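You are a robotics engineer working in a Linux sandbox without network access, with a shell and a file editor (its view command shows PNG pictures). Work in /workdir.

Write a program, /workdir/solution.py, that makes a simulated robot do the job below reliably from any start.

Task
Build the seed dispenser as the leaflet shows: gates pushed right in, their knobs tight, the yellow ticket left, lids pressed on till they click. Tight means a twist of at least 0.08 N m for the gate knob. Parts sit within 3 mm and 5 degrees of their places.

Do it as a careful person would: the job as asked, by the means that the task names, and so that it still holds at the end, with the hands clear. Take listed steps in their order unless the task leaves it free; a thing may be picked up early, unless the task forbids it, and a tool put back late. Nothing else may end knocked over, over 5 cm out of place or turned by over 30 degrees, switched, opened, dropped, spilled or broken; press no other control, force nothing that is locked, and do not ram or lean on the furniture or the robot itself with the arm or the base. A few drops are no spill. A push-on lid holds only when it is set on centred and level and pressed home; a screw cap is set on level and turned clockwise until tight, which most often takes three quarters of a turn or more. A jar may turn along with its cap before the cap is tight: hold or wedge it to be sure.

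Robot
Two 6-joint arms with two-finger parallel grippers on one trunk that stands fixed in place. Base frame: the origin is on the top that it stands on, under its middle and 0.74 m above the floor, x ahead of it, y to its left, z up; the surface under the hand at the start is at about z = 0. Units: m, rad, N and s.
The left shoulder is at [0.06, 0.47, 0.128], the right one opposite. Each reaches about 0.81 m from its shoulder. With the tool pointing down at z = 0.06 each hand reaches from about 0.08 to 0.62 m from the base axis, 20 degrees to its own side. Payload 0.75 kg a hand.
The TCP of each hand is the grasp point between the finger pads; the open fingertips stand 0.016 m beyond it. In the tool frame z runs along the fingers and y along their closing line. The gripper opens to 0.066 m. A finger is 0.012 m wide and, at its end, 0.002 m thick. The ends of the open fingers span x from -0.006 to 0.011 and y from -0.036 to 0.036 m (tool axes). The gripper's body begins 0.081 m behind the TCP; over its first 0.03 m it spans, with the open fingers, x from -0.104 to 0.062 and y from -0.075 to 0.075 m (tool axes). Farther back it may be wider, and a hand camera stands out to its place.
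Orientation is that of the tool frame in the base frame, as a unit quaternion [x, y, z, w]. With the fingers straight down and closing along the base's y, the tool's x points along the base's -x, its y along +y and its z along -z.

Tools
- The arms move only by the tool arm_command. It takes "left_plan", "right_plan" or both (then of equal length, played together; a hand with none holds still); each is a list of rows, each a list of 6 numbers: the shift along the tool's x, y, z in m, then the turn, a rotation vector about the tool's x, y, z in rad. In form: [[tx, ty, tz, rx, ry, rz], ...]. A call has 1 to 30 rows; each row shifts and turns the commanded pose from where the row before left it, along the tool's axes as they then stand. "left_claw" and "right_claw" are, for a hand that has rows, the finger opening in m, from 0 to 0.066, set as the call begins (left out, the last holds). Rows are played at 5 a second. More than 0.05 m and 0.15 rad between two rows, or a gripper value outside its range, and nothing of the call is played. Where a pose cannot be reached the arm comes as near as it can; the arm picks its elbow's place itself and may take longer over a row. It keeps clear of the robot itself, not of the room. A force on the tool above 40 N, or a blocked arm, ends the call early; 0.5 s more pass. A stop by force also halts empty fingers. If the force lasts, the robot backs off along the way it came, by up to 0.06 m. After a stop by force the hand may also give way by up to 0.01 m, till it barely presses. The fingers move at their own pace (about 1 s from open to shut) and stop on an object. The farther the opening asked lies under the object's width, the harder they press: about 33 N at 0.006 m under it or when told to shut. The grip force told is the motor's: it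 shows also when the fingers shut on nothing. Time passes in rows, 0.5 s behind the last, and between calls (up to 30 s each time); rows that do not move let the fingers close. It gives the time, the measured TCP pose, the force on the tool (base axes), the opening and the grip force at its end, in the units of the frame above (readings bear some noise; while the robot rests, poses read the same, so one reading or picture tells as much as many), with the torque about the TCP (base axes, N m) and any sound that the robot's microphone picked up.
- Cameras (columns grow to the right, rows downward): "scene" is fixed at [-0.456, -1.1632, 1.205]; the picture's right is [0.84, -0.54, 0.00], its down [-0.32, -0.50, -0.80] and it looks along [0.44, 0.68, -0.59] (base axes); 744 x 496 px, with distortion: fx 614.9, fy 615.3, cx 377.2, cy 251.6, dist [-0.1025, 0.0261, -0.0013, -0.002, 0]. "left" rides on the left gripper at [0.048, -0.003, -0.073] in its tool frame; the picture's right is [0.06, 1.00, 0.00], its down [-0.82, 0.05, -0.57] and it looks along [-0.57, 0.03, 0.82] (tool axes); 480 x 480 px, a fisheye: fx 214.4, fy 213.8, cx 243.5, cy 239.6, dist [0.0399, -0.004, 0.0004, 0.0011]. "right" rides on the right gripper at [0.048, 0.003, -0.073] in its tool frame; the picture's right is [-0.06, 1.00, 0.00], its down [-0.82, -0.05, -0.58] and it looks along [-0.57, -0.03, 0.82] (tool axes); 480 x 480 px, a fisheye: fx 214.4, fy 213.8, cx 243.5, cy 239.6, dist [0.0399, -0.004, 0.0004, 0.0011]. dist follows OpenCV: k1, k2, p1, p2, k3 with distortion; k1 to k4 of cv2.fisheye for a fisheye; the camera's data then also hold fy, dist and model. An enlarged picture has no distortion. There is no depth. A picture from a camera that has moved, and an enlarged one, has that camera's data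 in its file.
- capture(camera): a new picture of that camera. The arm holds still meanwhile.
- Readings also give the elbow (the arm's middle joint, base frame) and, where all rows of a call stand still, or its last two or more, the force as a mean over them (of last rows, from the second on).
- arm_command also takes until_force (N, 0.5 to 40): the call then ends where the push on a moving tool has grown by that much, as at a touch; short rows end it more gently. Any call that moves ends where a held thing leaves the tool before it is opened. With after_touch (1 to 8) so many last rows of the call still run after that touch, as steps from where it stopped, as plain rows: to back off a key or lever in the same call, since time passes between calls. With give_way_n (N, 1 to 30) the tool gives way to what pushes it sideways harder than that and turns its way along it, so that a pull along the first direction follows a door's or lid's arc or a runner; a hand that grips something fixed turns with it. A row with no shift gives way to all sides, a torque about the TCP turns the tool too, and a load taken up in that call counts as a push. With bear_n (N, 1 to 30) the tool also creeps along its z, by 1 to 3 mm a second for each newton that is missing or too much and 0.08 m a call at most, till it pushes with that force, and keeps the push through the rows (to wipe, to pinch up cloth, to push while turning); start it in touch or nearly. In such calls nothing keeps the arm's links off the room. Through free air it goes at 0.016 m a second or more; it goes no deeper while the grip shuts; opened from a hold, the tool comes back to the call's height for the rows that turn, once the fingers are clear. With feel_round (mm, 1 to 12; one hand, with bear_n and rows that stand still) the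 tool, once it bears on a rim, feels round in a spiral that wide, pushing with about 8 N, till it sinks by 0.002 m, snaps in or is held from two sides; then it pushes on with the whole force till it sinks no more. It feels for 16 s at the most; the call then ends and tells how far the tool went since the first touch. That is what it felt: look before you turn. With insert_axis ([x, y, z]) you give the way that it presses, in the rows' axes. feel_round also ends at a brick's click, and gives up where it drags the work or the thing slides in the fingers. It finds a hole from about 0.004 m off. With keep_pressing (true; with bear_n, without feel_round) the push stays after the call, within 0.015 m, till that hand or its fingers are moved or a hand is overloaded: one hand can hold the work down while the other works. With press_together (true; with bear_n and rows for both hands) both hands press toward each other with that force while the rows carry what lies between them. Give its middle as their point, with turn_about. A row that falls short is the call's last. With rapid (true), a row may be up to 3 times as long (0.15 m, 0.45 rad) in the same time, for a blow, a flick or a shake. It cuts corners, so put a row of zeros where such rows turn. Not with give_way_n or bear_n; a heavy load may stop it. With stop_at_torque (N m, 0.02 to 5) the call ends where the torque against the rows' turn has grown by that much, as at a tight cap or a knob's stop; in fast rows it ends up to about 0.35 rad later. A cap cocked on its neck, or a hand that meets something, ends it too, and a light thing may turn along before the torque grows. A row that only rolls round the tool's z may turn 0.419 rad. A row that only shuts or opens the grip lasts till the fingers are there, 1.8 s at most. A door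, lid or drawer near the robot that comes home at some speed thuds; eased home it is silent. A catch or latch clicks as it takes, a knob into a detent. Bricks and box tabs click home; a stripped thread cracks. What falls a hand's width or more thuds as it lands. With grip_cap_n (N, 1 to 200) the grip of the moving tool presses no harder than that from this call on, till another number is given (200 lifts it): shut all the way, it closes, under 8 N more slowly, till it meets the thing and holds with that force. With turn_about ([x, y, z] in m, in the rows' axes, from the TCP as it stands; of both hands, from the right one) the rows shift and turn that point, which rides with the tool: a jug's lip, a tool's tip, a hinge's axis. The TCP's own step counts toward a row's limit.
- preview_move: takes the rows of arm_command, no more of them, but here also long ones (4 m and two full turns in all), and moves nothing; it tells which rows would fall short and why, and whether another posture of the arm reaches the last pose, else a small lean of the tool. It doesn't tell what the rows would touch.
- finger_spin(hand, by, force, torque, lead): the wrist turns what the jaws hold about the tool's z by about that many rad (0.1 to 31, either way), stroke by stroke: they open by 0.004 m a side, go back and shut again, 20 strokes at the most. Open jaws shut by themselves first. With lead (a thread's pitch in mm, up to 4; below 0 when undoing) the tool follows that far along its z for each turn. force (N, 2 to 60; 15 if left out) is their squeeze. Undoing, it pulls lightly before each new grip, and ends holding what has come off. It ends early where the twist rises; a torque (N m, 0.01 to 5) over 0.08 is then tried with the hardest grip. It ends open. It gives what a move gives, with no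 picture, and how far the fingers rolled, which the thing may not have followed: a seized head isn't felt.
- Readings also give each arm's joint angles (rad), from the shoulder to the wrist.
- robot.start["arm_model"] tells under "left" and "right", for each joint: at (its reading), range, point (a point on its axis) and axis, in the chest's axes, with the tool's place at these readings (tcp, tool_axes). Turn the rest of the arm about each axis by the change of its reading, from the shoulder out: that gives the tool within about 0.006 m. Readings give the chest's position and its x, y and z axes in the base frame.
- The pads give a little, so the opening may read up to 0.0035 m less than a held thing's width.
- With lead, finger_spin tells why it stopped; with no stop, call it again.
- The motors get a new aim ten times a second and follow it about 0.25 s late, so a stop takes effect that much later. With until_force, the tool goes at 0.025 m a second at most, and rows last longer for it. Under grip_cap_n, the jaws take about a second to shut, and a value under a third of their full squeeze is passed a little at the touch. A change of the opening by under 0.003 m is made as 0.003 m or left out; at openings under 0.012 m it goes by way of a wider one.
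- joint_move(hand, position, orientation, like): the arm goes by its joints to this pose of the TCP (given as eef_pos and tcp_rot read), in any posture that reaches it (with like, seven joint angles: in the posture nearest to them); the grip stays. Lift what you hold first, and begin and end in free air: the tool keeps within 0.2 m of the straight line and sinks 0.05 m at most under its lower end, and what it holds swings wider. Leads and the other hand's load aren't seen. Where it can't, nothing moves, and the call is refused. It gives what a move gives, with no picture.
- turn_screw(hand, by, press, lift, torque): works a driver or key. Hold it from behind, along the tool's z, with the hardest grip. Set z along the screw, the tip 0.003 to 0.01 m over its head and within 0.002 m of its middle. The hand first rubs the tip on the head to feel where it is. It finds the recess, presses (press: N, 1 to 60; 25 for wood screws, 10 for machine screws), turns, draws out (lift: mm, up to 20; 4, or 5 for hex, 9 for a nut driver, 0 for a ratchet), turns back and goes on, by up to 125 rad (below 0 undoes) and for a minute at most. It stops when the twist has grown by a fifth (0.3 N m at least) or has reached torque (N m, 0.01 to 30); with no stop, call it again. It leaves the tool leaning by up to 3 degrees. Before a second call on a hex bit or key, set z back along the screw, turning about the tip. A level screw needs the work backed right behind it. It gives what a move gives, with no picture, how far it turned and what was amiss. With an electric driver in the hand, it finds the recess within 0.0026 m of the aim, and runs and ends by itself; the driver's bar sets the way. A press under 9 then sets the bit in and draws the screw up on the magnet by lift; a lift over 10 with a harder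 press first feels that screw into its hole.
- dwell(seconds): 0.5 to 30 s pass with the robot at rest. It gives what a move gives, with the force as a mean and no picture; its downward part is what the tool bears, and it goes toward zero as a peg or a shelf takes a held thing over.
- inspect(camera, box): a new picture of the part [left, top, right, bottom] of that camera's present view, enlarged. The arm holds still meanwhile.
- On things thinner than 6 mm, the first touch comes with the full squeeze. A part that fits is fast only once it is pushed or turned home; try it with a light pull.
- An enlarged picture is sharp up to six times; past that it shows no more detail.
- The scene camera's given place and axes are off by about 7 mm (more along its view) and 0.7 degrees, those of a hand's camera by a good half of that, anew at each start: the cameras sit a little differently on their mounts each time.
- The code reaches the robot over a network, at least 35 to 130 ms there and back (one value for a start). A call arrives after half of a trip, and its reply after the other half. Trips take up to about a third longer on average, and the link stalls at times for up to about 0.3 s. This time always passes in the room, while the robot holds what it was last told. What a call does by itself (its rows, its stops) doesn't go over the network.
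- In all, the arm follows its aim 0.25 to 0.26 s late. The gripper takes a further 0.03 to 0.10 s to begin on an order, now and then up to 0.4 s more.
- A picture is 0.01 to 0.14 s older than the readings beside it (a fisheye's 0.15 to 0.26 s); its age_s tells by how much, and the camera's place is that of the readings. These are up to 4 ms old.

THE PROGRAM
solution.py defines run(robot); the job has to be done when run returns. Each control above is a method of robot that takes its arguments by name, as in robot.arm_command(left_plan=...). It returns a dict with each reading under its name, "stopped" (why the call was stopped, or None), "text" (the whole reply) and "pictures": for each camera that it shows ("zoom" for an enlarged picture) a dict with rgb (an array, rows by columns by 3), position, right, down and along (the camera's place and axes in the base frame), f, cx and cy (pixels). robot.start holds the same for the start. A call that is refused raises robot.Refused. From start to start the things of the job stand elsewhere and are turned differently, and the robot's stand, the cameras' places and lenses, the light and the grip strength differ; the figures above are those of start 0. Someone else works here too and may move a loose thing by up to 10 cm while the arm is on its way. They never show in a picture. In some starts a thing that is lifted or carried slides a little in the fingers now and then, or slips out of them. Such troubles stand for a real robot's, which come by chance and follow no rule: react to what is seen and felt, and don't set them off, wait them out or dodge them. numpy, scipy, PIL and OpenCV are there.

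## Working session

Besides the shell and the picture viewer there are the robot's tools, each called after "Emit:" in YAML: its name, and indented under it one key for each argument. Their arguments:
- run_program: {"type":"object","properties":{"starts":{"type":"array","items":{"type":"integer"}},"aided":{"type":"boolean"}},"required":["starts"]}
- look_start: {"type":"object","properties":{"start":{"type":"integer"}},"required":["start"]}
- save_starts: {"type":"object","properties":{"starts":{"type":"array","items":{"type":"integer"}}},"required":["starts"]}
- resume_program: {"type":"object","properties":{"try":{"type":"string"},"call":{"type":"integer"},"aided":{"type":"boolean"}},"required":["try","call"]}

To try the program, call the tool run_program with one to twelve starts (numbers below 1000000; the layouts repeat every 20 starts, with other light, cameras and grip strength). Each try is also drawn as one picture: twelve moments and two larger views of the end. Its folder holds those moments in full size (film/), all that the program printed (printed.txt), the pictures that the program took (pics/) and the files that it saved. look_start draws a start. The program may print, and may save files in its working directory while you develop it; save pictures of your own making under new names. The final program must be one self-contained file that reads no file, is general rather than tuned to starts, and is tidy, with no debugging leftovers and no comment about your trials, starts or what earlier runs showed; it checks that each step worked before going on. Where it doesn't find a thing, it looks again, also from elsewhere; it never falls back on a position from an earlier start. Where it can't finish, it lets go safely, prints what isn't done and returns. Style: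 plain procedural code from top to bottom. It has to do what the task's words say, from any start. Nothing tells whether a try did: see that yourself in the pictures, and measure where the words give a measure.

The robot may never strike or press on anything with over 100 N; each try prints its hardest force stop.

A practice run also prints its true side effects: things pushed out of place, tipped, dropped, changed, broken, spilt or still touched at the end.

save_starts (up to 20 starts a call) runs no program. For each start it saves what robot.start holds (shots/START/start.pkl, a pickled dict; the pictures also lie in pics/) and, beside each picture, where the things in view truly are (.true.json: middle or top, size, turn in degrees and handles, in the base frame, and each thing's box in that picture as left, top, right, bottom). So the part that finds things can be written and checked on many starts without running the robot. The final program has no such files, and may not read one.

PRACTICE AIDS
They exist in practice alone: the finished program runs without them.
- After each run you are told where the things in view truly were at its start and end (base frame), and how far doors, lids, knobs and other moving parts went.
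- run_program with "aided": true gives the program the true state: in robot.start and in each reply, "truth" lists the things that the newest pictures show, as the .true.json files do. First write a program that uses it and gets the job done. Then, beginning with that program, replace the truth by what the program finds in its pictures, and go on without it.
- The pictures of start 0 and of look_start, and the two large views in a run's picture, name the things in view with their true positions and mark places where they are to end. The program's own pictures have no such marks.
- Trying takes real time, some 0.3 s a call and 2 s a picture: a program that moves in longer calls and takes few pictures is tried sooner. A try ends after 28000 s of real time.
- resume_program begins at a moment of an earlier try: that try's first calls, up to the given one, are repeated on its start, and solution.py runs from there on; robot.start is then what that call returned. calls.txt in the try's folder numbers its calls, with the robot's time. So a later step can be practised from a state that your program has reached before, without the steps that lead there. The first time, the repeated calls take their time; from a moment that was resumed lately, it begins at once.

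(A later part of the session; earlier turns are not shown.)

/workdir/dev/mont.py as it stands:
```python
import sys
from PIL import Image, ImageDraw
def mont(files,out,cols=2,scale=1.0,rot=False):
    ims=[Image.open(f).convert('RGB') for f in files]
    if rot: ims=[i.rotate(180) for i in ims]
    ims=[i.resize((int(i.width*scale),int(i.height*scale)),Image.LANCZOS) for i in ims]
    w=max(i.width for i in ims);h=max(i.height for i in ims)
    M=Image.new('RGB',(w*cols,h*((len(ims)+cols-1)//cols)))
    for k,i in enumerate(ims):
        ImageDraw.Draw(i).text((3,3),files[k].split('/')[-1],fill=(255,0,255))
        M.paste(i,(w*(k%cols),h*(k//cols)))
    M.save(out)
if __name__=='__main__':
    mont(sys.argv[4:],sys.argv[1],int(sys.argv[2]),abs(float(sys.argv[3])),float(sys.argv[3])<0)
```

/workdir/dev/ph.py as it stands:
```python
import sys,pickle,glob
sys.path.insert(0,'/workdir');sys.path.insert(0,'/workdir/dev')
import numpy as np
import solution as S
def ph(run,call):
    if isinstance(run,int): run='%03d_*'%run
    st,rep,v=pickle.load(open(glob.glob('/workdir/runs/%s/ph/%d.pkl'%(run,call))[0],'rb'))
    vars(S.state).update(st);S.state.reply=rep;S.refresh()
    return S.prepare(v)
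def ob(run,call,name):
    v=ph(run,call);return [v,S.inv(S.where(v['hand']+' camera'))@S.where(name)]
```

```bash
cd /workdir; cat src/f_move.py src/e_belief.py; cat dev/z_dev.py
```

```text
# ---------------------------------------------------------------- moving

# How far a joint's command goes before the joint turns back.
FRICTION = np.array([0.08, 0, 0.15, 0.15, 0.15, 0.15]) * DEG
# How far a joint hangs below its command for each N m that it bears, by what it last did.
SAG_LIFTING, SAG_RESTING, SAG_LOWERING = 0.25 * DEG, 0.12 * DEG, 0.05 * DEG
PARKED = {"left": pointing(0.27, 0.42, 0.26), "right": pointing(0.25, -0.36, 0.26)}


def note(reply):
    state.reply = reply
    state.clicked = state.clicked or any(sound in reply["text"] for sound in ("click", "snap"))
    for hand in HANDS:
        state.q[hand] = read_joints(reply, hand)
    refresh()
    return reply


def joints_to(hand, T):
    """The joint readings at which the tool is truly at T, or None if it is out of reach."""
    wanted = T
    for attempt in range(3):
        q = joints_for(hand, wanted)
        if q is None:
            return None
        wanted = wanted @ inv(true_tool(hand, q)) @ T
    return joints_for(hand, wanted)


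def reach_for(hand, T):
    q = joints_to(hand, T)
    if q is None:
        raise Trouble("the %s arm can't reach where it has to" % hand)
    return q


def span(hand, a, b):
    """How far the tool's far ends move between two sets of joint angles."""
    d = untwist(inv(tool_at(hand, a)) @ tool_at(hand, b))
    return max(np.linalg.norm(d[:3]), 0.25 * np.linalg.norm(d[3:]), 0.25 * np.abs(b - a).max())


def subdivide(hand, path, step):
    points = [path[0]]
    for end in path[1:]:
        start = points[-1]
        middle = (start + end) / 2
        count = int(np.ceil((span(hand, start, middle) + span(hand, middle, end)) / step - 1e-6))
        points += [start + (end - start) * (k + 1) / count for k in range(count)]
    return points


def lose_aim(hand):
    """After a stop, or a move that the robot made by itself, its command is known only roughly."""
    state.aim[hand] = state.q[hand]
    state.unsure.add(hand)


def regain_aim(hand):
    if hand in state.unsure:
        state.unsure.remove(hand)
        T, state.aim[hand] = tool_at(hand, state.q[hand]), state.q[hand]
        note(state.robot.joint_move(hand=hand, position=T[:3, 3].tolist(),
                                    orientation=Rotation.from_matrix(T[:3, :3]).as_quat().tolist()))


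def send(hand, path, step=0.025, rest=0, claw=None):
    """Commands the arm along joint angles, at most step a row, and then rests for some rows."""
    poses = [tool_at(hand, q) for q in subdivide(hand, [state.aim[hand]] + list(path), step)]
    rows = [untwist(inv(a) @ b).tolist() for a, b in zip(poses, poses[1:])] + [[0.0] * 6] * max(rest, 2 - len(poses))
    for first in range(0, len(rows), 30):
        order = {hand + "_plan": rows[first:first + 30]}
        if claw is not None:
            order[hand + "_claw"] = float(np.clip(claw, 0, 0.066))
        if note(state.robot.arm_command(**order))["stopped"]:
            lose_aim(hand)
            raise Trouble("the %s arm was stopped: %s" % (hand, state.reply["stopped"]))
    state.aim[hand] = path[-1]


def set_claw(hand, opening):
    send(hand, [state.aim[hand]], rest=2, claw=opening)
    for attempt in range(4):
        before = opening_of(hand)
        send(hand, [state.aim[hand]])
        if abs(opening_of(hand) - before) < 0.0004:
            break


def shoulder_slack(hand, way):
    """How far the shoulder's command has to go before the joint follows it down (way 1) or up (way -1)."""
    sag, load = (state.q[hand] - state.aim[hand])[1], weight_on_joints(hand, state.q[hand])[1]
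    return way * max(0, way * (sag - load * (SAG_LOWERING if way > 0 else 0.95 * SAG_LIFTING)))


def slack(hand, change):
    """What a change of the joints needs on top to get over their friction."""
    way = np.sign(change) * (np.abs(change) > np.array([0.02, 0.1, 0.02, 0.02, 0.02, 0.02]) * DEG)
    extra = np.where(way != state.way[hand], way * FRICTION, 0)
    state.way[hand] = np.where(way != 0, way, state.way[hand])
    extra[1] = shoulder_slack(hand, way[1])
    return extra


def nudge(hand, T, point=(0, 0, 0)):
    """Moves the command by as much as a point of the tool is off its place at the true pose T.
    The shoulder turns back only with a jerk, so the other joints make small moves of that kind for it."""
    here = where(hand)
    skewed = untwist(inv(here) @ T)[3:]
    U = here @ twist(np.r_[0, 0, 0, 0.7 * skewed * max(0, 1 - 0.25 * DEG / (np.linalg.norm(skewed) + 1e-9))])
    U[:3, 3] += carry(T, point) - carry(U, point)
    change = reach_for(hand, U) - reach_for(hand, here)
    if abs(change[1]) < 0.4 * DEG and abs(shoulder_slack(hand, np.sign(change[1]))) > 0.7 * DEG:
        J = jacobian(hand, state.q[hand])
        J = np.vstack([J[:3] - skew(here[:3, :3] @ point) @ J[3:], 0.06 * J[3:]])
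        change = np.linalg.lstsq(J * [1, 0, 1, 1, 1, 1], J @ change, rcond=None)[0]
    send(hand, [state.aim[hand] + change + slack(hand, change)], 0.01)


def steer(hand, T, point=(0, 0, 0), within=1.0, tries=5):
    """Brings a point of the tool to within so many mm of its place at the pose T."""
    for attempt in range(tries):
        if np.abs(carry(T, point) - carry(where(hand), point)).max() < within * MM:
            break
        nudge(hand, T, point)


def glide(hand, T, step=0.012, rest=0):
    """A straight move to the true pose T."""
    start = where(hand)
    change = untwist(inv(start) @ T)
    count = max(1, int(np.ceil(max(np.linalg.norm(change[:3]), 0.25 * np.linalg.norm(change[3:])) / step)))
    path = [reach_for(hand, start @ twist(change * k / count)) for k in range(count + 1)]
    offset = state.aim[hand] - path[0] + slack(hand, path[-1] - path[0])
    send(hand, [q + offset for q in path[1:]], 0.03, rest)


def relax(hand):
    """Takes the push off the arm, so that it doesn't spring when the fingers open."""
    sag = SAG_RESTING * weight_on_joints(hand, state.q[hand]) * [0, 1, 1, 0, 0, 0]
    send(hand, [state.q[hand] + state.droop[hand] - sag], 0.006)


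def raised(T, height):
    return pose(0, 0, height) @ T


def backed(T, distance):
    return T @ pose(0, 0, -distance)


# ---------------------------------------------------------------- keeping clear

def as_obstacles(bodies):
    """Bodies with the bounds that make a quick first test."""
    return {"bodies": [(model, inv(T)) for model, T in bodies],
            "low": np.array([carry(T, corners_of(model)).min(0) for model, T in bodies]),
            "high": np.array([carry(T, corners_of(model)).max(0) for model, T in bodies])}


def obstacles_for(hand, but=(), other_arm=True, extra=()):
    """All that a hand must not meet."""
    bodies = thing_bodies(list(but) + held_in(hand)) + state.furniture + state.keep_out + list(extra)
    return as_obstacles(bodies + (arm_bodies(other_hand(hand)) if other_arm else []))


def some_points(model):
    return model["points"][::max(1, len(model["points"]) // 200)]


def gap_to(model, points, enough):
    points = points[((points > model["low"] - enough) & (points < model["high"] + enough)).all(1)]
    return (model["planes"][:, :, :3] @ points.T + model["planes"][:, :, 3:]).max(1).min() if len(points) else enough


def clearance(bodies, obstacles, enough=0.02, floor=True):
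    """The least gap between some bodies and the obstacles or the table, told up to enough."""
    least = enough
    for model, T in bodies:
        points = carry(T, some_points(model))
        least = min(least, points[:, 2].min() if floor else least)
        near = (obstacles["low"] < points.max(0) + enough).all(1) & (obstacles["high"] > points.min(0) - enough).all(1)
        for k in np.flatnonzero(near):
            other, back = obstacles["bodies"][k]
            least = min(least, gap_to(other, carry(back, points), enough),
                        gap_to(model, carry(inv(back @ T), some_points(other)), enough))
    return least


def arm_clearance(hand, q, obstacles, opening=None):
    T = true_tool(hand, q)
    bodies = hand_bodies(T, opening_of(hand) if opening is None else opening) + link_bodies(hand, q)
    return clearance(bodies + [(MODELS[kind_of(name)], T @ state.value[name]) for name in held_in(hand)], obstacles, 0.03)


def lifted(q, angle):
    """The same posture with the upper arm drawn back, which raises the hand and brings it in."""
    return (q + np.array([0, -1, 0.25, 0, 0.5, 0]) * angle).clip(LOWEST, HIGHEST)


def straightened(path, free):
    """A path without its needless corners, and without its start."""
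    if len(path) < 2:
        return []
    farthest = next((k for k in range(len(path) - 1, 1, -1) if free(path[0], path[k])), 1)
    return [path[farthest]] + straightened(path[farthest:], free)


def wander(start, goal, free):
    """A way between two postures, found by growing a random tree from each, or None."""
    dice, trees = np.random.default_rng(0), ([[start]], [[goal]])
    for count in range(500):
        grown, other = trees[count % 2], trees[1 - count % 2]
        target = lifted(dice.normal((start + goal) / 2, 0.5), 0.3).clip(LOWEST + [0, 0, 0.2, 0, 2.2, 0], HIGHEST)
        way = min(grown, key=lambda w: np.linalg.norm(w[-1] - target))
        q = way[-1] + (target - way[-1]) * min(1, dice.uniform(0.1, 0.5) / np.linalg.norm(target - way[-1]))
        if free(way[-1], q):
            grown.append(way + [q])
            back = min(other, key=lambda w: np.linalg.norm(w[-1] - q))
            if free(q, back[-1]):
                whole = (grown[-1] + back[::-1])[::-1 if count % 2 else 1]
                return straightened(whole, free)
    return None


def find_path(hand, goal):
    """Joint angles by which the arm gets to the goal in free air, or None."""
    start, obstacles = state.q[hand], obstacles_for(hand)
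    ends = [(true_tool(hand, q)[:3, 3], arm_clearance(hand, q, obstacles)) for q in (start, goal)]

    def free(a, b):
        for q in subdivide(hand, [a, b], 0.015)[1:]:
            at = true_tool(hand, q)[:3, 3]
            needed = min([0.024] + [0.7 * gap + 0.12 * np.linalg.norm(at - end) - 0.001 for end, gap in ends])
            if arm_clearance(hand, q, obstacles) < needed:
                return False
        return True

    def ways_out(q):
        ways = []
        for back, up in ((0, 0), (0.06, 0), (0.13, 0), (0, 0.07), (0, 0.14)):
            first = joints_for(hand, raised(backed(tool_at(hand, q), back), up)) if back or up else q
            if first is not None and free(q, first):
                for angle in (0, 0.1, 0.2, 0.35, 0.5, 0.7, 0.9):
                    if not free(first, lifted(first, angle)):
                        break
                    ways.append((3 * (back + up) + angle, [first, lifted(first, angle)]))
        return ways

    if free(start, goal):
        return [goal]
    pairs = [(a + b, out, home) for (a, out), (b, home) in product(ways_out(start), ways_out(goal))]
    for _, out, home in sorted(pairs, key=lambda pair: pair[0])[:150]:
        if free(out[-1], home[-1]):
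            return out + home[::-1] + [goal]
    return wander(start, goal, free)


def travel(hand, T, claw=None, rest=2):
    """Takes the tool through free air to the true pose T."""
    regain_aim(hand)
    goal = reach_for(hand, T)
    path = find_path(hand, goal)
    if path is None and not state.parked[other_hand(hand)]:
        park(other_hand(hand))
        path = find_path(hand, goal)
    if path is None:
        raise Trouble("the %s arm has no free way" % hand)
    state.parked[hand] = False
    path = subdivide(hand, [state.q[hand]] + path, 0.028)
    last = path[max(0, len(path) - 2)]
    path = path[:-1] + [last + (goal - last) * share for share in (0.6, 0.9, 1)]
    send(hand, [q - np.where(q < before, SAG_LIFTING, SAG_LOWERING) * weight_on_joints(hand, q) * [0, 1, 1, 0, 0, 0]
                for before, q in zip(path, path[1:])], 0.035, rest, claw)
    state.way[hand] = np.sign(goal - last)
    state.droop[hand] = (goal - state.q[hand]) * [0, 0, 0, 1, 1, 1]
    if rest and span(hand, goal, state.q[hand]) > 0.03:
        raise Trouble("the %s arm is held up" % hand)


def park(hand):
    if not state.parked[hand]:
        state.parked[hand] = True
        travel(hand, PARKED[hand], rest=0)
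        state.parked[hand] = True


# ---------------------------------------------------------------- what is known about where things are
#
# One Kalman filter holds the arms' errors, the cameras' places and every part's pose in the frame of what
# carries it (the table, a hand or another part). Each entry has six uncertain numbers.

state = SimpleNamespace()
DRIFT = spread(0.8, 0.25)


class Trouble(Exception):
    """A step did not go as it should. After the message come the names of things that have gone astray."""


def believe(name, parent, value, cov):
    """Starts a new estimate, independent of all others."""
    if name not in state.slot:
        state.slot[name] = slice(len(state.cov), len(state.cov) + 6)
        state.cov = np.pad(state.cov, (0, 6))
    slot = state.slot[name]
    state.cov[slot, :] = state.cov[:, slot] = 0
    state.cov[slot, slot] = cov
    state.value[name], state.parent[name] = value, parent


def loosen(name, cov):
    state.cov[state.slot[name], state.slot[name]] += cov


def start_beliefs(robot):
    state.robot, state.reply = robot, robot.start
    state.slot, state.value, state.parent, state.cov = {}, {}, {}, np.zeros((0, 0))
    state.q, state.aim, state.looked_from, state.way, state.droop, state.grip = {}, {}, {}, {}, {}, {}
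    state.unsure, state.astray, state.doubts, state.clicked = set(HANDS), set(), [], False
    state.parked = {hand: False for hand in HANDS}
    state.things, state.mounted = [], {("foot", 0): "foot"}
    state.furniture = [(POLE, np.eye(4))] + [(ARM_FOOT, pose(*SHOULDER[hand][:2])) for hand in HANDS]
    state.lens = {hand: {key: robot.start["pictures"][hand][key] for key in ("f", "fy", "cx", "cy", "dist")} for hand in HANDS}
    for hand in HANDS:
        state.q[hand] = state.aim[hand] = state.looked_from[hand] = read_joints(robot.start, hand)
        state.way[hand] = state.droop[hand] = np.zeros(6)
        mount = inv(tool_at(hand, state.q[hand])) @ camera_pose(robot.start["pictures"][hand])
        believe(hand + " offsets", None, np.zeros(6), np.eye(6) * (1.5 * DEG) ** 2)
        believe(hand + " sag", None, np.zeros(6), np.diag(np.array([0.01, 0.25, 0.35, 1, 1, 0.01]) * DEG) ** 2)
        believe(hand + " base", None, pose(*SHOULDER[hand]), spread(2, 0.3))
        believe(hand + " drift", None, np.eye(4), DRIFT)
        believe(hand + " camera", hand, mount, spread(3.5, 0.6))
        believe(hand + " fingers", hand, np.eye(4), spread((2, 0.3, 1), (0.3, 1, 0.3)))
    refresh()


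def true_tool(hand, q):
    """Where the tool truly is when the joints read q."""
    T = tool_at(hand, q + state.value[hand + " offsets"] + state.value[hand + " sag"] * weight_on_joints(hand, q))
    T[:3, 3] -= SHOULDER[hand]
    return state.value[hand + " base"] @ T @ state.value[hand + " drift"]


def where(name):
    """A thing's believed pose in the base frame."""
    if name is None:
        return np.eye(4)
    if name in HANDS:
        return state.tool[name]
    return where(state.parent[name]) @ state.value[name]


def refresh():
    state.tool = {hand: true_tool(hand, state.q[hand]) for hand in HANDS}


def dependence(name):
    """How a thing's pose (as a motion in the base frame) depends on the filter's numbers."""
    if name is None:
        return np.zeros((6, len(state.cov)))
    if name not in HANDS:
        J = dependence(state.parent[name])
        J[:, state.slot[name]] = adjoint(where(name))
        return J
    J = dependence(None)
    _, places, axes = arm_frames(name, state.q[name])
    J[:, state.slot[name + " offsets"]] = np.vstack([np.cross(places, axes).T, axes.T])
    J[:, state.slot[name + " sag"]] = J[:, state.slot[name + " offsets"]] * weight_on_joints(name, state.q[name])
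    J[:, state.slot[name + " base"]] = adjoint(state.value[name + " base"])
    J[:, state.slot[name + " drift"]] = adjoint(where(name))
    return J


def relative(name, other):
    """How a thing's pose against another's depends on the filter's numbers, and its covariance (own axes)."""
    H = adjoint(inv(where(name))) @ (dependence(name) - dependence(other))
    return H, H @ state.cov @ H.T


def let_drift():
    """What is left of an arm's error after calibration changes as the arm moves."""
    for hand in HANDS:
        moved = np.linalg.norm((state.q[hand] - state.looked_from[hand]) * [1, 1, 1, 0.6, 0.6, 0.4])
        if moved < 1e-3:
            continue
        kept = 0.99 * np.exp(-0.5 * (moved / 0.35) ** 2)
        name = hand + " drift"
        state.value[name] = twist(kept * untwist(state.value[name]))
        state.cov[state.slot[name], :] *= kept
        state.cov[:, state.slot[name]] *= kept
        loosen(name, (1 - kept ** 2) * DRIFT)
        state.looked_from[hand] = state.q[hand]
    refresh()


def absorb(H, information, pull):
    """Takes in a measurement of H times the filter's numbers, given as its information matrix and vector."""
    PH = state.cov @ H.T
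    gain = PH @ np.linalg.inv(np.eye(6) + information @ H @ PH)
    change = gain @ pull
    state.cov -= gain @ information @ PH.T
    state.cov = (state.cov + state.cov.T) / 2
    for name, slot in state.slot.items():
        value = state.value[name]
        state.value[name] = value + change[slot] if value.ndim == 1 else value @ twist(change[slot])
    refresh()


def carried_by(name, carrier):
    while name is not None and name != carrier:
        name = state.parent.get(name)
    return name == carrier


def with_contents(name):
    return [other for other in state.things if other == name] + \
           [other for other in state.things if other != name and carried_by(other, name)]


def held_in(hand):
    return [name for name in state.things if state.parent[name] == hand]


def opening_of(hand):
    return state.reply[hand + "_opening"]


def hand_bodies(T, opening):
    return [(FINGERS[s], T @ pose(0, s * opening / 2)) for s in SIDES] + [(PALM, T)]


def link_bodies(hand, q):
    _, places, axes = arm_frames(hand, q)
    bodies = []
    for start, end in ((places[1], places[2]), (places[2], places[3])):
        along = (end - start) / np.linalg.norm(end - start)
        T = pose(*start)
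        T[:3, :3] = np.c_[np.cross(axes[1], along), axes[1], along]
        bodies.append((ARM_LINK, T))
    return bodies


def arm_bodies(hand):
    return hand_bodies(where(hand), opening_of(hand)) + link_bodies(hand, state.q[hand])


def thing_bodies(but=()):
    return [(MODELS[kind_of(name)], where(name)) for name in state.things if name not in but]


def other_hand(hand):
    return HANDS[1 - HANDS.index(hand)]


# ================================================================ dev instrumentation
import time, pickle, os, traceback
from PIL import Image
np.set_printoptions(precision=2,suppress=True,linewidth=200)
DEV=SimpleNamespace(calls=0,shots=[],t0=time.time(),cpu0=time.process_time(),moves=[],n=0,verbose=False)
U6=np.array([1e3,1e3,1e3,1/DEG,1/DEG,1/DEG])
class Counted:
    def __init__(s,r): s.r=r; s.start=r.start; s.Refused=r.Refused
    def __getattr__(s,k):
        f=getattr(s.r,k)
        def g(**a):
            DEV.calls+=1; r=f(**a)
            if k!='inspect':
                extra=[l for l in r['text'].split('\n') if not l.startswith(('clock','left_','right_','chest','left joints','right joints','truth'))]
                if extra: log('   >',k,' | '.join(extra)[:400])
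            return r
        return g
import builtins
def log(*a):
    with open('log.txt','a') as f: builtins.print('[%d %.0fs]'%(DEV.calls,state.reply['clock'] if hasattr(state,'reply') else 0),*a,file=f)
def print(*a): log('PRINT',*a);builtins.print('[%d]'%DEV.calls,*a,flush=True)
def show(T): return np.r_[T[:3,3]*1e3,Rotation.from_matrix(T[:3,:3]).as_euler('ZYX',degrees=True)[::-1]]
def draw(view,model,T,label,prior=None):
    im=(255*(view['rgb']/255.)**.75).astype(np.uint8)[::-1,::-1].copy()
    C=where(view['hand']+' camera') if 'eye0' not in view else view['eye0']
    for P,col in ((prior,(0,255,255)),(T,(255,0,0))):
        if P is None: continue
        s=sight(view,model,inv(C)@P)
        for x,y in np.round(479-s['uv']).astype(int)[::1 if P is T else 4]: im[y,x]=col
    cv2.putText(im,label,(3,14),0,.45,(255,0,255),1)
    DEV.n+=1;os.makedirs('ov',exist_ok=True);Image.fromarray(im).save('ov/%04d_%d.jpg'%(DEV.n,DEV.calls),quality=92)
_accept=accept
def accept(view,name,found,floor,centre):
    d=untwist(inv(where(name))@found['pose']);sd=np.sqrt(np.diag(relative(name,view['hand']+' camera')[1]))
    log('  accept #%d'%DEV.n,view['hand'][0],name,'m=%.2f n=%d'%(found['match'],found['count']),'d',(d*U6).round(1),'sd',(sd*U6).round(1))
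    _accept(view,name,found,floor,centre)
_sense=sense
def sense(view,names,*a,**k):
    DEV.last=None;m=_sense(view,names,*a,**k)
    if not m: log('  NO MATCH #%d'%DEV.n,view['hand'][0],names[:2],DEV.last)
    return m
_fit_in=fit_in
def fit_in(view,model,T,cov,blockers,start=None):
    f=_fit_in(view,model,T,cov,blockers,start)
    DEV.last=(round(f['match'],2),f['count'])
    if not getattr(DEV,'quiet',0) and start is not T: draw(view,model,f['pose'],'%d %s m=%.2f n=%d'%(DEV.n+1,view['hand'],f['match'],f['count']),T)
    return f
_guesses=guesses
def guesses(view,model,*a):
    DEV.quiet=1;r=_guesses(view,model,*a);DEV.quiet=0
    log('  guesses',['%.2f@%d,%d,%d'%(f['match'],*show(f['pose'])[[0,1,5]]) for f in r])
    if r: draw(view,model,r[0]['pose'],'%d sweep %.2f'%(DEV.n+1,r[0]['match']))
    return r
_send=send
def send(hand,path,*a,**k):
    q0=state.q[hand];_send(hand,path,*a,**k)
    if DEV.verbose and hand=='left' and DEV.verbose[0] in state.parent:
        s=DEV.verbose
        if state.parent[s[0]]==hand and not getattr(DEV,'screw',0): o=offset_from(*s);log('    mv go %.1f aside %s turn %s F %s M %s e %s op %.1f'%(o[0]*1e3,(o[1]*1e3).round(1),(o[2]/DEG).round(1),state.reply[hand+'_force'],state.reply[hand+'_moment'],((state.aim[hand]-state.q[hand])/DEG).round(1),opening_of(hand)*1e3))
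    DEV.moves.append((DEV.calls,hand,q0,state.q[hand],state.aim[hand],state.reply[hand+'_force'],state.reply[hand+'_moment']))
def report():
    for n in state.slot:
        if n=='probe': continue
        v=state.value[n];sd=np.sqrt(np.diag(state.cov)[state.slot[n]])
        if v.ndim==1: print('  ',n.ljust(14),v/DEG,sd/DEG)
        else: print('  ',n.ljust(14),str(state.parent[n]).ljust(9),show(v).round(1),(sd*U6).round(1))
def checkpoint(tag):
    os.makedirs('ck',exist_ok=True)
    pickle.dump({k:v for k,v in vars(state).items() if k!='robot'},open('ck/%d.pkl'%DEV.calls,'wb'))
    log('CHECKPOINT',tag,'call',DEV.calls,'real %.0f cpu %.0f'%(time.time()-DEV.t0,time.process_time()-DEV.cpu0))
def restore(robot,path):
    vars(state).update(pickle.load(open(path,'rb')));state.robot=robot
    for k,v in dict(way={h:np.zeros(6) for h in HANDS},droop={h:np.zeros(6) for h in HANDS},furniture=[(POLE,np.eye(4))],astray=set(),unsure=set(),clicked=False,grip={},doubts=[],keep_out=[],tickets={1:'ticket 1',-1:'ticket 2'}).items(): vars(state).setdefault(k,v)
    state.furniture=[(POLE,np.eye(4))]+[(ARM_FOOT,pose(*SHOULDER[h][:2])) for h in HANDS]+[(LEAFLET_STAND,U) for m,U in state.furniture[1:] if m['high'][0]>.25]
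    if not state.mounted: state.mounted={('foot',0):'foot'}
    for (k,s),n in state.mounted.items():
        if k in('bracket','spout'): state.value[n]=seat_for(k,s).pose
    for h in HANDS:
        for n in held_in(h): loosen(n,spread(1.5,1.5))
    DEV.calls=int(os.path.basename(path)[:-4]);note(robot.start)
def finish():
    pickle.dump(DEV.moves,open('moves.pkl','wb'));print('END mounted',len(state.mounted)-1,'real %.0f cpu %.0f'%(time.time()-DEV.t0,time.process_time()-DEV.cpu0))
def wrap(fname,before=None,after=None):
    f=globals()[fname]
    def g(*a,**k):
        if before: before(*a,**k)
        r=f(*a,**k)
        if after: after(r,*a,**k)
        return r
    globals()[fname]=g
def gdesc(g):
    T=g.tool@inv(PINCH);return 'grip %s yaw %d tilt %d'%((T[:3,3]*1e3).round(),round(np.degrees(np.arctan2(T[1,1],T[0,1]))-90+180)%360-180,round(np.degrees(np.arccos(-T[2,2]))))
def osum(name,seat):
    o=offset_from(name,seat);return 'go %.1f aside %s turn %s'%(o[0]*1e3,(o[1]*1e3).round(1),(o[2]/DEG).round(1))
wrap('grasp',lambda h,n,g,t:log('GRASP',h,n,gdesc(g),show(where(n)).round()),lambda r,h,n,g,t:log('  opening %.1f'%(opening_of(h)*1e3),'grip',state.reply[h+'_gripper_force']))
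wrap('check_held',None,lambda r,h,n:log('  in hand',show(PINCH@state.value[n]@state.grip[h].tool@inv(PINCH)).round(1)))
wrap('make_room',lambda n,g:log('MAKE ROOM',n))
wrap('put_down',lambda h,n,T:log('PUT',h,n,show(T).round()))
def _inst(h,n,s): DEV.verbose=(n,s);checkpoint('holding '+n)
wrap('install',_inst)
wrap('look_at_joint',None,lambda r,n,s:log('  LOOK',n,r,osum(n,s)))
wrap('has_entered',None,lambda r,n,s,*a:log('ENTER',n,r,osum(n,s)) if is_near(n,s) else 0)
wrap('mount',lambda s:log('STEP',s.kind,s.side),lambda r,s:checkpoint('done %s %d'%(s.kind,s.side)))
wrap('survey',None,lambda r:(log('TICKETS',state.tickets),checkpoint('survey')))
wrap('sits_right',None,lambda r,n,s,*a:log('  SITS',n,r,a,'proud %.1f'%(1e3*((carry(inv(short_of(s,0))@where(n),corners_of(MODELS[kind_of(n)]))-corners_of(MODELS[kind_of(n)]))@s.out).max()),osum(n,s)))
def _scr(*a): DEV.screw=1
def _scr2(*a): DEV.screw=0
wrap('screw_on',_scr,_scr2)
wrap('roll',None,lambda r,h,a,s,**k:log('    roll %.2f'%a,r,osum(*DEV.verbose),'Mz',state.reply[h+'_moment'][2]) if a>0 else 0)
def _ph(v,*a,**k):
    DEV.view=v
    os.makedirs('ph',exist_ok=True)
    pickle.dump(({k:v for k,v in vars(state).items() if k not in('robot','reply')},{k:x for k,x in state.reply.items() if k!='pictures'},{k:x for k,x in v.items() if k not in('tone',)}),open('ph/%d.pkl'%DEV.calls,'wb'))
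wrap('photograph',None,_ph)
def _bel(n,p,v,c):
    if n in state.things and state.parent.get(n)==p and p is not None and getattr(DEV,'tog',0): log('  SHIFTED',n,(untwist(inv(state.value[n])@v)*U6).round(1))
wrap('believe',_bel)
def _t1(*a): DEV.tog=1
def _t0(*a): DEV.tog=0
wrap('sense_together',_t1,_t0)
wrap('recover',lambda *a:(log('RECOVER',{h:(held_in(h),opening_of(h)) for h in HANDS},state.astray),checkpoint('trouble')))
wrap('search',None,lambda r,n,a,*k:log('SEARCH',n,show(a)[[0,1,5]].round(),'left',r))
def _sf(r,v,n,a,reach,lean):
    m=body_of(with_contents(n))
    log('STRAY #%d'%(DEV.n+1),n,show(a)[[0,1,5]].round(),reach,['%.2f/%.2f %s %s'%(f['match'],f['merit'],(carry(f['pose'],middle_of(m))*1e3).round(),show(f['pose'])[3:].round()) for f in r[:3]])
    if r: draw(dict(v,eye0=v['eye']),m,r[0]['pose'],'%d stray %.2f'%(DEV.n+1,r[0]['merit']))
wrap('examine',None,lambda r,*a:log('EXAMINE',r))
wrap('stray_fits',None,_sf)
wrap('check_facing',lambda v,n:setattr(DEV,'was',where(n)),lambda r,v,n:log('  FACING turned',show(inv(DEV.was)@where(n)).round()) if DEV.was is not where(n) and np.abs(DEV.was-where(n)).max()>1e-6 else 0)
wrap('push_gate',lambda s:(log('PUSH GATE',s.side),setattr(DEV,'verbose',False)))
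wrap('find_again',lambda n:log('FIND AGAIN',n,show(where(n)).round()),lambda r,n:(log('FOUND',n,show(where(n)).round()),checkpoint('found '+n)))
wrap('plan_moves',None,lambda r,n,*a:log('  PLAN',n,'%.1f'%r.cost,*((r.hand,gdesc(r.grip) if hasattr(r.grip,'tilt') else 'held',r.last) if r.cost<np.inf else ()),'cpu %.0f'%(time.process_time()-DEV.cpu0)))
_run,_start_beliefs,_survey=run,start_beliefs,survey
def steps(robot,ck,last=99):
    robot=Counted(robot)
    globals()['LEAFLET']=LEAFLET[:last] if isinstance(last,int) else last
    if ck:
        globals()['start_beliefs']=lambda r:restore(r,ck)
        globals()['survey']=lambda:recover() if getattr(DEV,'rec',0) else None
    try: _run(robot)
    except Exception as e: log(traceback.format_exc());print('ENDED BY',repr(e))
    finish()
```

```bash
cd /workdir; cat src/h_find.py | sed -n 1,60p; grep -n "PRINT\|DROPPED\|TRUTH\|FOUND\|FACING\|STEP" runs/037_start9/log.txt | cut -c1-220 | head -60
```

```text
# ---------------------------------------------------------------- finding the parts

# Where the search for each kind begins, counted from the foot (x, y, yaw), and how far it is likely turned from that.
SEARCH = {"pan": (-0.02, 0.2, 95, 45), "bracket": (-0.22, 0.16, 0, 45), "grid": (0.18, 0.15, 0, 45),
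          "block": (0.06, 0.32, 0, 45), "gate": (-0.18, 0, 0, 45), "spout": (-0.05, -0.22, 0, 40),
          "hopper": (0.06, -0.22, 0, 35), "rack": (0.02, -0.36, 0, 40), "lid": (-0.2, -0.15, 0, 45),
          "knob": (-0.2, -0.25, 0, 15)}
# The share of its edges that a part has to show to count as found. Plain shapes fit false places more easily.
LIKENESS = {"foot": 0.44, "block": 0.5, "panel": 0.5, "pan": 0.55, "grid": 0.38, "bracket": 0.41, "spout": 0.44, "gate": 0.5,
            "knob": 0.46, "hopper": 0.38, "rack": 0.35, "pane": 0.5, "ticket": 0.55, "lid": 0.52}
ON_TABLE = spread((30, 30, 0.2), (0.1, 0.1, 15))


def level(T):
    return pose(T[0, 3], T[1, 3], 0, yaw_of(T))


def anchor(view, but=(), most=3):
    """Corrects the arm's errors by the known things that fill most of a picture."""
    back, shown = inv(where(view["hand"] + " camera")), []
    for name in state.things:
        if state.parent[name] is None and name not in but:
            model = MODELS[kind_of(name)]
            X = carry(back @ where(name), model["points"])
            uv = project(view, X)
            inside = (X[:, 2] > 0.02) & (uv > 0).all(1) & (uv < 480).all(1)
            if inside.mean() > 0.6:
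                shown.append((inside.mean() * radius_of(model), name))
    for _, name in sorted(shown, reverse=True)[:most]:
        sense(view, with_contents(name), spread(0.4, 0.3))


def nearer_hand(point):
    return "left" if point[1] > 0.02 else "right"


def look_over(centre, reach, height, attempt=0, hand=None, farthest=0.36):
    """A picture of a square of the table."""
    hand = hand or nearer_hand(centre)
    target = np.array([centre[0], centre[1], 0.3 * height])
    poses = viewpoints(hand, target, min(farthest, 2.2 * reach + 0.7 * height), 10 + 25 * (attempt % 2))
    if not poses:
        park(other_hand(hand))
        poses = viewpoints(hand, target, 0.3, 30)
    if not poses:
        return None
    travel(hand, poses[min(2 * attempt, len(poses) - 1)], claw=None if held_in(hand) else 0.066)
    return photograph(hand, np.array(slab(centre[0], centre[1], 2 * reach, 2 * reach, 0, 0.3 * height)), 0.0)


def enter(name, T):
    """Adds a thing that stands on the table, and what it holds, to the known things."""
    believe(name, None, level(T), ON_TABLE)
    state.things.append(name)
    for inner, U in CONTENTS.get(name, ()):
        believe(inner, name, U, spread((0.5, 0.5, 0.3), (1.2, 1.2, 0.5)))
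        state.things.append(inner)


def search(names, around, turns, attempt=0):
81:[69 84s] STEP panel -1
142:[113 132s] STEP panel 1
203:[160 186s] STEP pan 0
215:[175 210s] DROPPED pan from [374. 347. 152.   2.   0. -92.] opening 0.0124
219:[178 213s] PRINT Trouble: forced drop of pan.
239:[191 232s] FOUND pan [398. 342.   0.   0.  -0. -93.]
242:[192 232s] TRUTH pan [398. 342.   9.] tilt 0 yaw -182 [{'centre': [0.398, 0.341, 0.009], 'yaw': -3.0, 'tilt': 0}]
243:[192 232s] STEP pan 0
303:[235 284s] STEP grid 0
313:[251 312s] PRINT Trouble: the left arm was stopped: stopped in row 6 (left hand): the held thing left the tool; the commanded pose is now the measured one.
327:[265 334s] FOUND grid [580. 268.  -0.  -0.   0.  15.]
330:[266 334s] TRUTH grid [580. 268.   6.] tilt 0 yaw -75 [{'centre': [0.58, 0.267, 0.007], 'yaw': -75.0, 'tilt': 0}]
331:[266 334s] STEP grid 0
402:[311 386s] STEP bracket 0
457:[354 440s] STEP spout -1
470:[369 465s] DROPPED spout 2 from [351.  57. 182.  -3.  -2.   1.] opening 0.0578
474:[372 469s] PRINT Trouble: forced drop of spout 2.
495:[385 498s] FOUND spout 2 [377.  44.  25.  47.  72.  26.]
498:[386 498s] TRUTH spout 2 [404.  31.  37.] tilt 77 yaw -64 [{'centre': [0.405, 0.03, 0.037], 'yaw': -110.0, 'tilt': 78}]
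499:[386 498s] STEP spout -1
512:[400 525s] DROPPED spout 1 from [387. -18. 135.  -2.  -1.  -5.] opening 0.0578
516:[403 528s] PRINT Trouble: forced drop of spout 1.
559:[423 591s] FOUND spout 1 [ 326. -168.   19.   69.   12.   72.]
562:[424 591s] TRUTH spout 1 [ 354. -180.   31.] tilt 69 yaw -17 [{'centre': [0.353, -0.182, 0.031], 'yaw': -48.0, 'tilt': 71}]
563:[424 591s] STEP spout -1
577:[447 637s]   FACING turned [ -0.  -0.   0.  -0.  -0. -90.]
647:[494 704s] STEP spout 1
726:[563 805s] STEP gate -1
738:[578 829s] DROPPED gate 1 from [293. 127. 119.  -0.  -0.  -2.] opening 0.0248
742:[581 832s] PRINT Trouble: forced drop of gate 1.
762:[594 852s] FOUND gate 1 [280. 151.  -0.  -0.   0.  -2.]
765:[595 852s] TRUTH gate 1 [280. 151.  13.] tilt 0 yaw -91 [{'centre': [0.279, 0.15, 0.014], 'yaw': -92.0, 'tilt': 0}]
766:[595 852s] STEP gate -1
920:[683 941s] PRINT Trouble: the gate jams.
925:[688 946s] STEP gate -1
1084:[772 1017s] PRINT Trouble: the gate won't go in.
1089:[777 1022s] STEP gate -1
1248:[862 1093s] PRINT Trouble: the gate won't go in.
1253:[867 1099s] STEP gate -1
1411:[949 1167s] PRINT Trouble: the gate won't go in.
1416:[954 1172s] STEP gate -1
1573:[1036 1242s] PRINT Trouble: the gate won't go in.
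1578:[1041 1247s] STEP gate -1
1736:[1123 1318s] PRINT Trouble: the gate won't go in.
1741:[1128 1323s] STEP gate -1
1953:[1238 1417s] PRINT Trouble: the gate jams.
1958:[1243 1424s] STEP gate -1
2120:[1327 1496s] PRINT Trouble: the gate won't go in.
2135:[1339 1523s] PRINT Not done: the right gate.
2136:[1339 1523s] PRINT Not done: the left gate.
2137:[1339 1523s] PRINT Not done: the right knob.
2138:[1339 1523s] PRINT Not done: the left knob.
2139:[1339 1523s] PRINT Not done: the right hopper.
2140:[1339 1523s] PRINT Not done: the left hopper.
2141:[1339 1523s] PRINT Not done: the left ticket.
2142:[1339 1523s] PRINT Not done: the right lid.
2143:[1339 1523s] PRINT Not done: the left lid.
2144:[1339 1523s] PRINT 7 of 16 parts are mounted.
2145:[1339 1523s] PRINT END mounted 7 real 2963 cpu 291
```

```bash
cd /workdir; sed -n 563,650p runs/037_start9/log.txt | grep -v "    mv\|stops so far" | cut -c1-200; ls runs/037_start9/ov | awk -F_ '$2+0>=430 && $2+0<=500' | tr '\n' ' '; cat dev/ov.sh dev/x1.py
```

```text
[424 591s] STEP spout -1
[424 591s]   PLAN spout 1 11.3 right grip [ 0.  0. 60.] yaw -90 tilt 80 False cpu 120
[424 591s]   PLAN spout 2 15.3 right grip [-25.   0.  50.] yaw 117 tilt 90 False cpu 121
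[424 591s] GRASP right spout 1 grip [ 0.  0. 60.] yaw -90 tilt 80 [ 326. -168.   19.   69.   12.   72.]
[426 610s]   accept #284 r spout 1 m=0.67 n=261 d [-1.   1.2 -0.   0.5  0.9 -0.4] sd [1.7 1.4 1.4 0.6 0.7 0.7]
[428 612s]   accept #285 r spout 1 m=0.64 n=257 d [-0.1  0.  -0.1 -0.1  0.1 -0.3] sd [0.8 0.5 0.7 0.3 0.4 0.5]
[434 618s]   opening 47.8 grip 32.7
[436 620s]   accept #286 r spout 1 m=0.63 n=252 d [ 0.6 -0.2 -0.2 -0.2 -0.8 -0.5] sd [1.2 2.7 1.6 2.  1.  1. ]
[436 620s]   in hand [ 0.6 -0.1 -0.5  0.3 -0.2  0.8]
[436 620s]   PLAN spout 1 10.3 right held False cpu 123
[436 620s] PUT right spout 1 [ 131.   11.   17.   74.    0. -150.]
[439 629s]   accept #287 r spout 1 m=0.64 n=255 d [-0.5 -4.1 -0.2 -3.6  0.4  0.1] sd [0.4 1.6 1.  1.2 0.4 0.5]
[439 629s]   in hand [ 0.7 -0.1 -0.1  0.3 -3.6  0.4]
[447 637s]   accept #288 r spout 1 m=0.65 n=181 d [-0.9  0.1 -0.6  0.5 -0.3 -2.7] sd [4.9 6.9 4.5 6.  4.2 5.9]
[447 637s]   FACING turned [ -0.  -0.   0.  -0.  -0. -90.]
[447 637s]   PLAN spout 1 4.0 left grip [ 0.  0. 60.] yaw 0 tilt 20 True cpu 124
[447 637s]   PLAN spout 2 15.4 right grip [-24.   0.  50.] yaw 117 tilt 90 False cpu 125
[448 644s] GRASP left spout 1 grip [ 0.  0. 60.] yaw 0 tilt 20 [132.  13.  18.  -9.  74. 111.]
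[451 654s]   accept #289 l spout 1 m=0.55 n=702 d [ 1.8 -0.4 -1.1 -0.1 -0.4  2.4] sd [2.3 2.5 2.2 1.6 1.5 1.5]
[453 656s]   accept #290 l spout 1 m=0.55 n=652 d [ 0.2  0.4 -0.2  0.1 -0.1 -0. ] sd [0.7 0.9 0.9 0.5 0.3 0.3]
[459 662s]   opening 47.8 grip 33.7
[461 664s]   accept #291 l spout 1 m=0.51 n=642 d [-0.1 -0.6 -0.8 -0.6 -0.1  0.2] sd [2.6 1.1 1.6 1.  2.  1. ]
[461 664s]   in hand [-0.1  0.  -0.8  0.4 -0.3 -0.3]
[461 664s] CHECKPOINT holding spout 1 call 461 real 1199 cpu 126
[466 681s]   accept #292 l foot m=0.57 n=1848 d [-0.4  0.1  0.1 -0.   0.   0. ] sd [1.5 1.5 0.9 0.3 0.3 0.5]
[466 681s]   accept #293 l bracket m=0.59 n=575 d [-0.1  0.3  0.2 -0.5  0.2 -0.2] sd [0.6 0.7 0.7 0.6 0.6 0.6]
[466 681s]   accept #294 r foot m=0.45 n=1582 d [-0.5 -0.7 -0.5  0.1 -0.2 -0.3] sd [1.7 1.7 1.3 0.3 0.3 0.4]
[466 681s]   accept #295 r bracket m=0.55 n=742 d [-0.2  0.   0.3  0.3 -0.3  0. ] sd [0.4 0.5 0.5 0.4 0.3 0.3]
[466 681s]   accept #296 l spout 1 m=0.52 n=648 d [ 3.5  0.3 -0.5  0.2 -2.7 -0.1] sd [1.6 0.5 1.  0.5 1.2 0.4]
[466 681s]   accept #297 r spout 1 m=0.40 n=588 d [-0.  -0.1 -0.2 -0.3  0.3  0.1] sd [0.6 0.5 0.5 0.4 0.4 0.3]
[466 681s]   LOOK spout 1 True go 55.4 aside [3.1 0.1 0. ] turn [-0.  -2.4  0. ]
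[470 684s]   accept #298 l foot m=0.56 n=1869 d [ 1.  -0.4 -0.4 -0.1 -0.   0.2] sd [0.3 0.4 0.3 0.2 0.1 0.2]
[470 684s]   accept #299 l bracket m=0.59 n=580 d [ 0.5 -0.3 -0.4 -0.3  0.1 -0. ] sd [0.2 0.3 0.3 0.2 0.2 0.2]
[470 684s]   accept #300 r foot m=0.45 n=1571 d [-0.2  0.2  0.1  0.  -0.  -0.1] sd [0.4 0.4 0.3 0.1 0.1 0.2]
[470 684s]   accept #301 r bracket m=0.54 n=720 d [-0.2  0.2  0.2  0.2 -0.1  0. ] sd [0.3 0.3 0.2 0.2 0.2 0.2]
[470 684s]   accept #302 l spout 1 m=0.52 n=648 d [ 0.1  0.1  0.   0.2 -0.3 -0. ] sd [0.4 0.3 0.2 0.3 0.3 0.3]
[470 684s]   accept #303 r spout 1 m=0.38 n=583 d [-0.3  0.2  0.2 -0.2  0.2  0. ] sd [0.4 0.4 0.2 0.2 0.2 0.2]
[470 684s]   LOOK spout 1 True go 48.1 aside [ 1.  -1.4  0. ] turn [-0.3 -0.4  0. ]
[477 690s] ENTER spout 1 True go 32.8 aside [ 0.4 -0.6  0. ] turn [-0.   0.3  0.3]
[477 690s] ENTER spout 1 True go 32.8 aside [ 0.4 -0.6  0. ] turn [-0.   0.3  0.3]
[479 690s]   accept #304 l foot m=0.62 n=1810 d [ 0.9  0.1  0.  -0.  -0.4  0.1] sd [0.3 0.3 0.3 0.1 0.1 0.1]
[479 690s]   accept #305 l bracket m=0.58 n=562 d [-0.3  0.2  0.1 -0.   0.1  0. ] sd [0.2 0.2 0.2 0.2 0.2 0.1]
[479 690s]   accept #306 r foot m=0.44 n=1527 d [ 0.2 -0.2  0.1  0.  -0.  -0.1] sd [0.3 0.3 0.2 0.1 0.1 0.1]
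[479 690s]   accept #307 r bracket m=0.52 n=632 d [-0.1 -0.1  0.2  0.1 -0.   0.1] sd [0.2 0.2 0.2 0.1 0.1 0.1]
[479 690s]   accept #308 l spout 1 m=0.49 n=648 d [ 0.5  0.2 -0.   0.2 -0.5 -0.1] sd [1.6 0.4 1.  0.4 1.2 0.4]
[479 690s]   accept #309 r spout 1 m=0.42 n=542 d [ 0.  -0.1  0.7 -0.   0.   0.1] sd [0.5 0.4 0.4 0.3 0.4 0.3]
[479 690s]   LOOK spout 1 True go 33.2 aside [ 0.8 -0.6  0. ] turn [ 0.  -0.1  0.3]
[479 690s] ENTER spout 1 True go 33.2 aside [ 0.8 -0.6  0. ] turn [ 0.  -0.1  0.3]
[489 699s]   accept #310 l foot m=0.62 n=1759 d [ 0.5  0.2  0.   0.  -0.4  0.1] sd [0.5 0.5 0.4 0.1 0.1 0.2]
[489 699s]   accept #311 l bracket m=0.64 n=522 d [-0.4  0.1  0.1  0.1  0.  -0. ] sd [0.2 0.3 0.3 0.2 0.2 0.1]
[489 699s]   accept #312 r foot m=0.43 n=1599 d [-0.1  0.2  0.   0.1 -0.  -0.1] sd [0.3 0.3 0.2 0.1 0.1 0.1]
[489 699s]   accept #313 r bracket m=0.57 n=579 d [-0.1  0.1  0.1  0.2 -0.1  0. ] sd [0.2 0.2 0.2 0.1 0.1 0.1]
[489 699s]   accept #314 l spout 1 m=0.45 n=648 d [-0.1 -0.  -0.2  0.1  0.   0. ] sd [0.3 0.3 0.2 0.2 0.3 0.2]
[489 699s]   accept #315 r spout 1 m=0.36 n=479 d [ 0.1  0.2  0.1 -0.   0.  -0.1] sd [0.4 0.3 0.3 0.2 0.3 0.2]
[489 699s]   LOOK spout 1 True go 1.2 aside [ 0.7 -0.5  0. ] turn [-0.8 -0.6  0.2]
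[489 699s]   SITS spout 1 True (0.0015,) proud 1.9 go 1.2 aside [ 0.7 -0.5  0. ] turn [-0.8 -0.6  0.2]
[494 704s]   accept #316 l foot m=0.56 n=1965 d [-0.  -0.3  0.1 -0.  -0.1  0. ] sd [0.5 0.5 0.3 0.1 0.1 0.1]
[494 704s]   accept #317 l bracket m=0.63 n=616 d [-0.4 -0.1 -0.  -0.1 -0.  -0.1] sd [0.2 0.2 0.3 0.1 0.1 0.1]
[494 704s]   accept #318 r foot m=0.43 n=1640 d [-0.1  0.1 -0.   0.1 -0.  -0.1] sd [0.3 0.3 0.2 0.1 0.1 0.1]
[494 704s]   accept #319 r bracket m=0.54 n=630 d [-0.1  0.   0.   0.1 -0.1  0. ] sd [0.2 0.2 0.2 0.1 0.1 0.1]
[494 704s]   accept #320 l spout 1 m=0.53 n=680 d [-0.1  0.1  0.2  0.1  0.   0.1] sd [0.4 0.4 0.5 0.4 0.4 0.4]
[494 704s]   accept #321 r spout 1 m=0.40 n=546 d [ 0.1  0.1  0.2 -0.   0.  -0. ] sd [0.4 0.3 0.3 0.3 0.3 0.3]
[494 704s]   LOOK spout 1 True go 0.2 aside [-0.   0.1  0. ] turn [0.1 0.  0.1]
[494 704s]   SITS spout 1 True () proud 0.3 go 0.2 aside [-0.   0.1  0. ] turn [0.1 0.  0.1]
[494 704s] CHECKPOINT done spout -1 call 494 real 1279 cpu 131
[494 704s] STEP spout 1
[494 704s]   PLAN spout 2 15.2 right grip [-25.   0.  50.] yaw 117 tilt 90 False cpu 133
[495 710s] GRASP right spout 2 grip [-25.   0.  50.] yaw 117 tilt 90 [378.  46.  25.  48.  72.  26.]
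[497 715s]   accept #322 r spout 2 m=0.66 n=557 d [-1.3  0.2 -1.  -0.5  0.3 -0.2] sd [1.2 1.5 1.3 0.7 0.5 0.6]
0286_436.jpg 0287_439.jpg 0288_447.jpg 0289_451.jpg 0290_453.jpg 0291_461.jpg 0292_466.jpg 0293_466.jpg 0294_466.jpg 0295_466.jpg 0296_466.jpg 0297_466.jpg 0298_470.jpg 0299_470.jpg 0300_470.jpg 0301_470.jpg 0302_470.jpg 0303_470.jpg 0304_479.jpg 0305_479.jpg 0306_479.jpg 0307_479.jpg 0308_479.jpg 0309_479.jpg 0310_489.jpg 0311_489.jpg 0312_489.jpg 0313_489.jpg 0314_489.jpg 0315_489.jpg 0316_494.jpg 0317_494.jpg 0318_494.jpg 0319_494.jpg 0320_494.jpg 0321_494.jpg 0322_497.jpg 0323_499.jpg #!/bin/bash
# ov.sh run cols scale n1 n2 ...
r=$(ls -d /workdir/runs/$1*|head -1); c=$2; s=$3; shift 3; rm -f /tmp/a.png
python /workdir/dev/mont.py /tmp/a.png $c $s $(for n in "$@"; do ls $r/ov/$(printf %04d $n)_*; done)
import sys;sys.path.insert(0,'/workdir/dev')
from ph import *
from PIL import Image
ims=[]
for a in sys.argv[1:]:
    run,c=a.split(':');v=ph(run,int(c));ims.append((255*(v['rgb']/255)**.8).astype(np.uint8)[::-1,::-1])
while len(ims)%4 and len(ims)>4: ims.append(ims[0]*0)
Image.fromarray(np.vstack([np.hstack(ims[i:i+4]) for i in range(0,len(ims),4)])).save('/tmp/a.png')
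```

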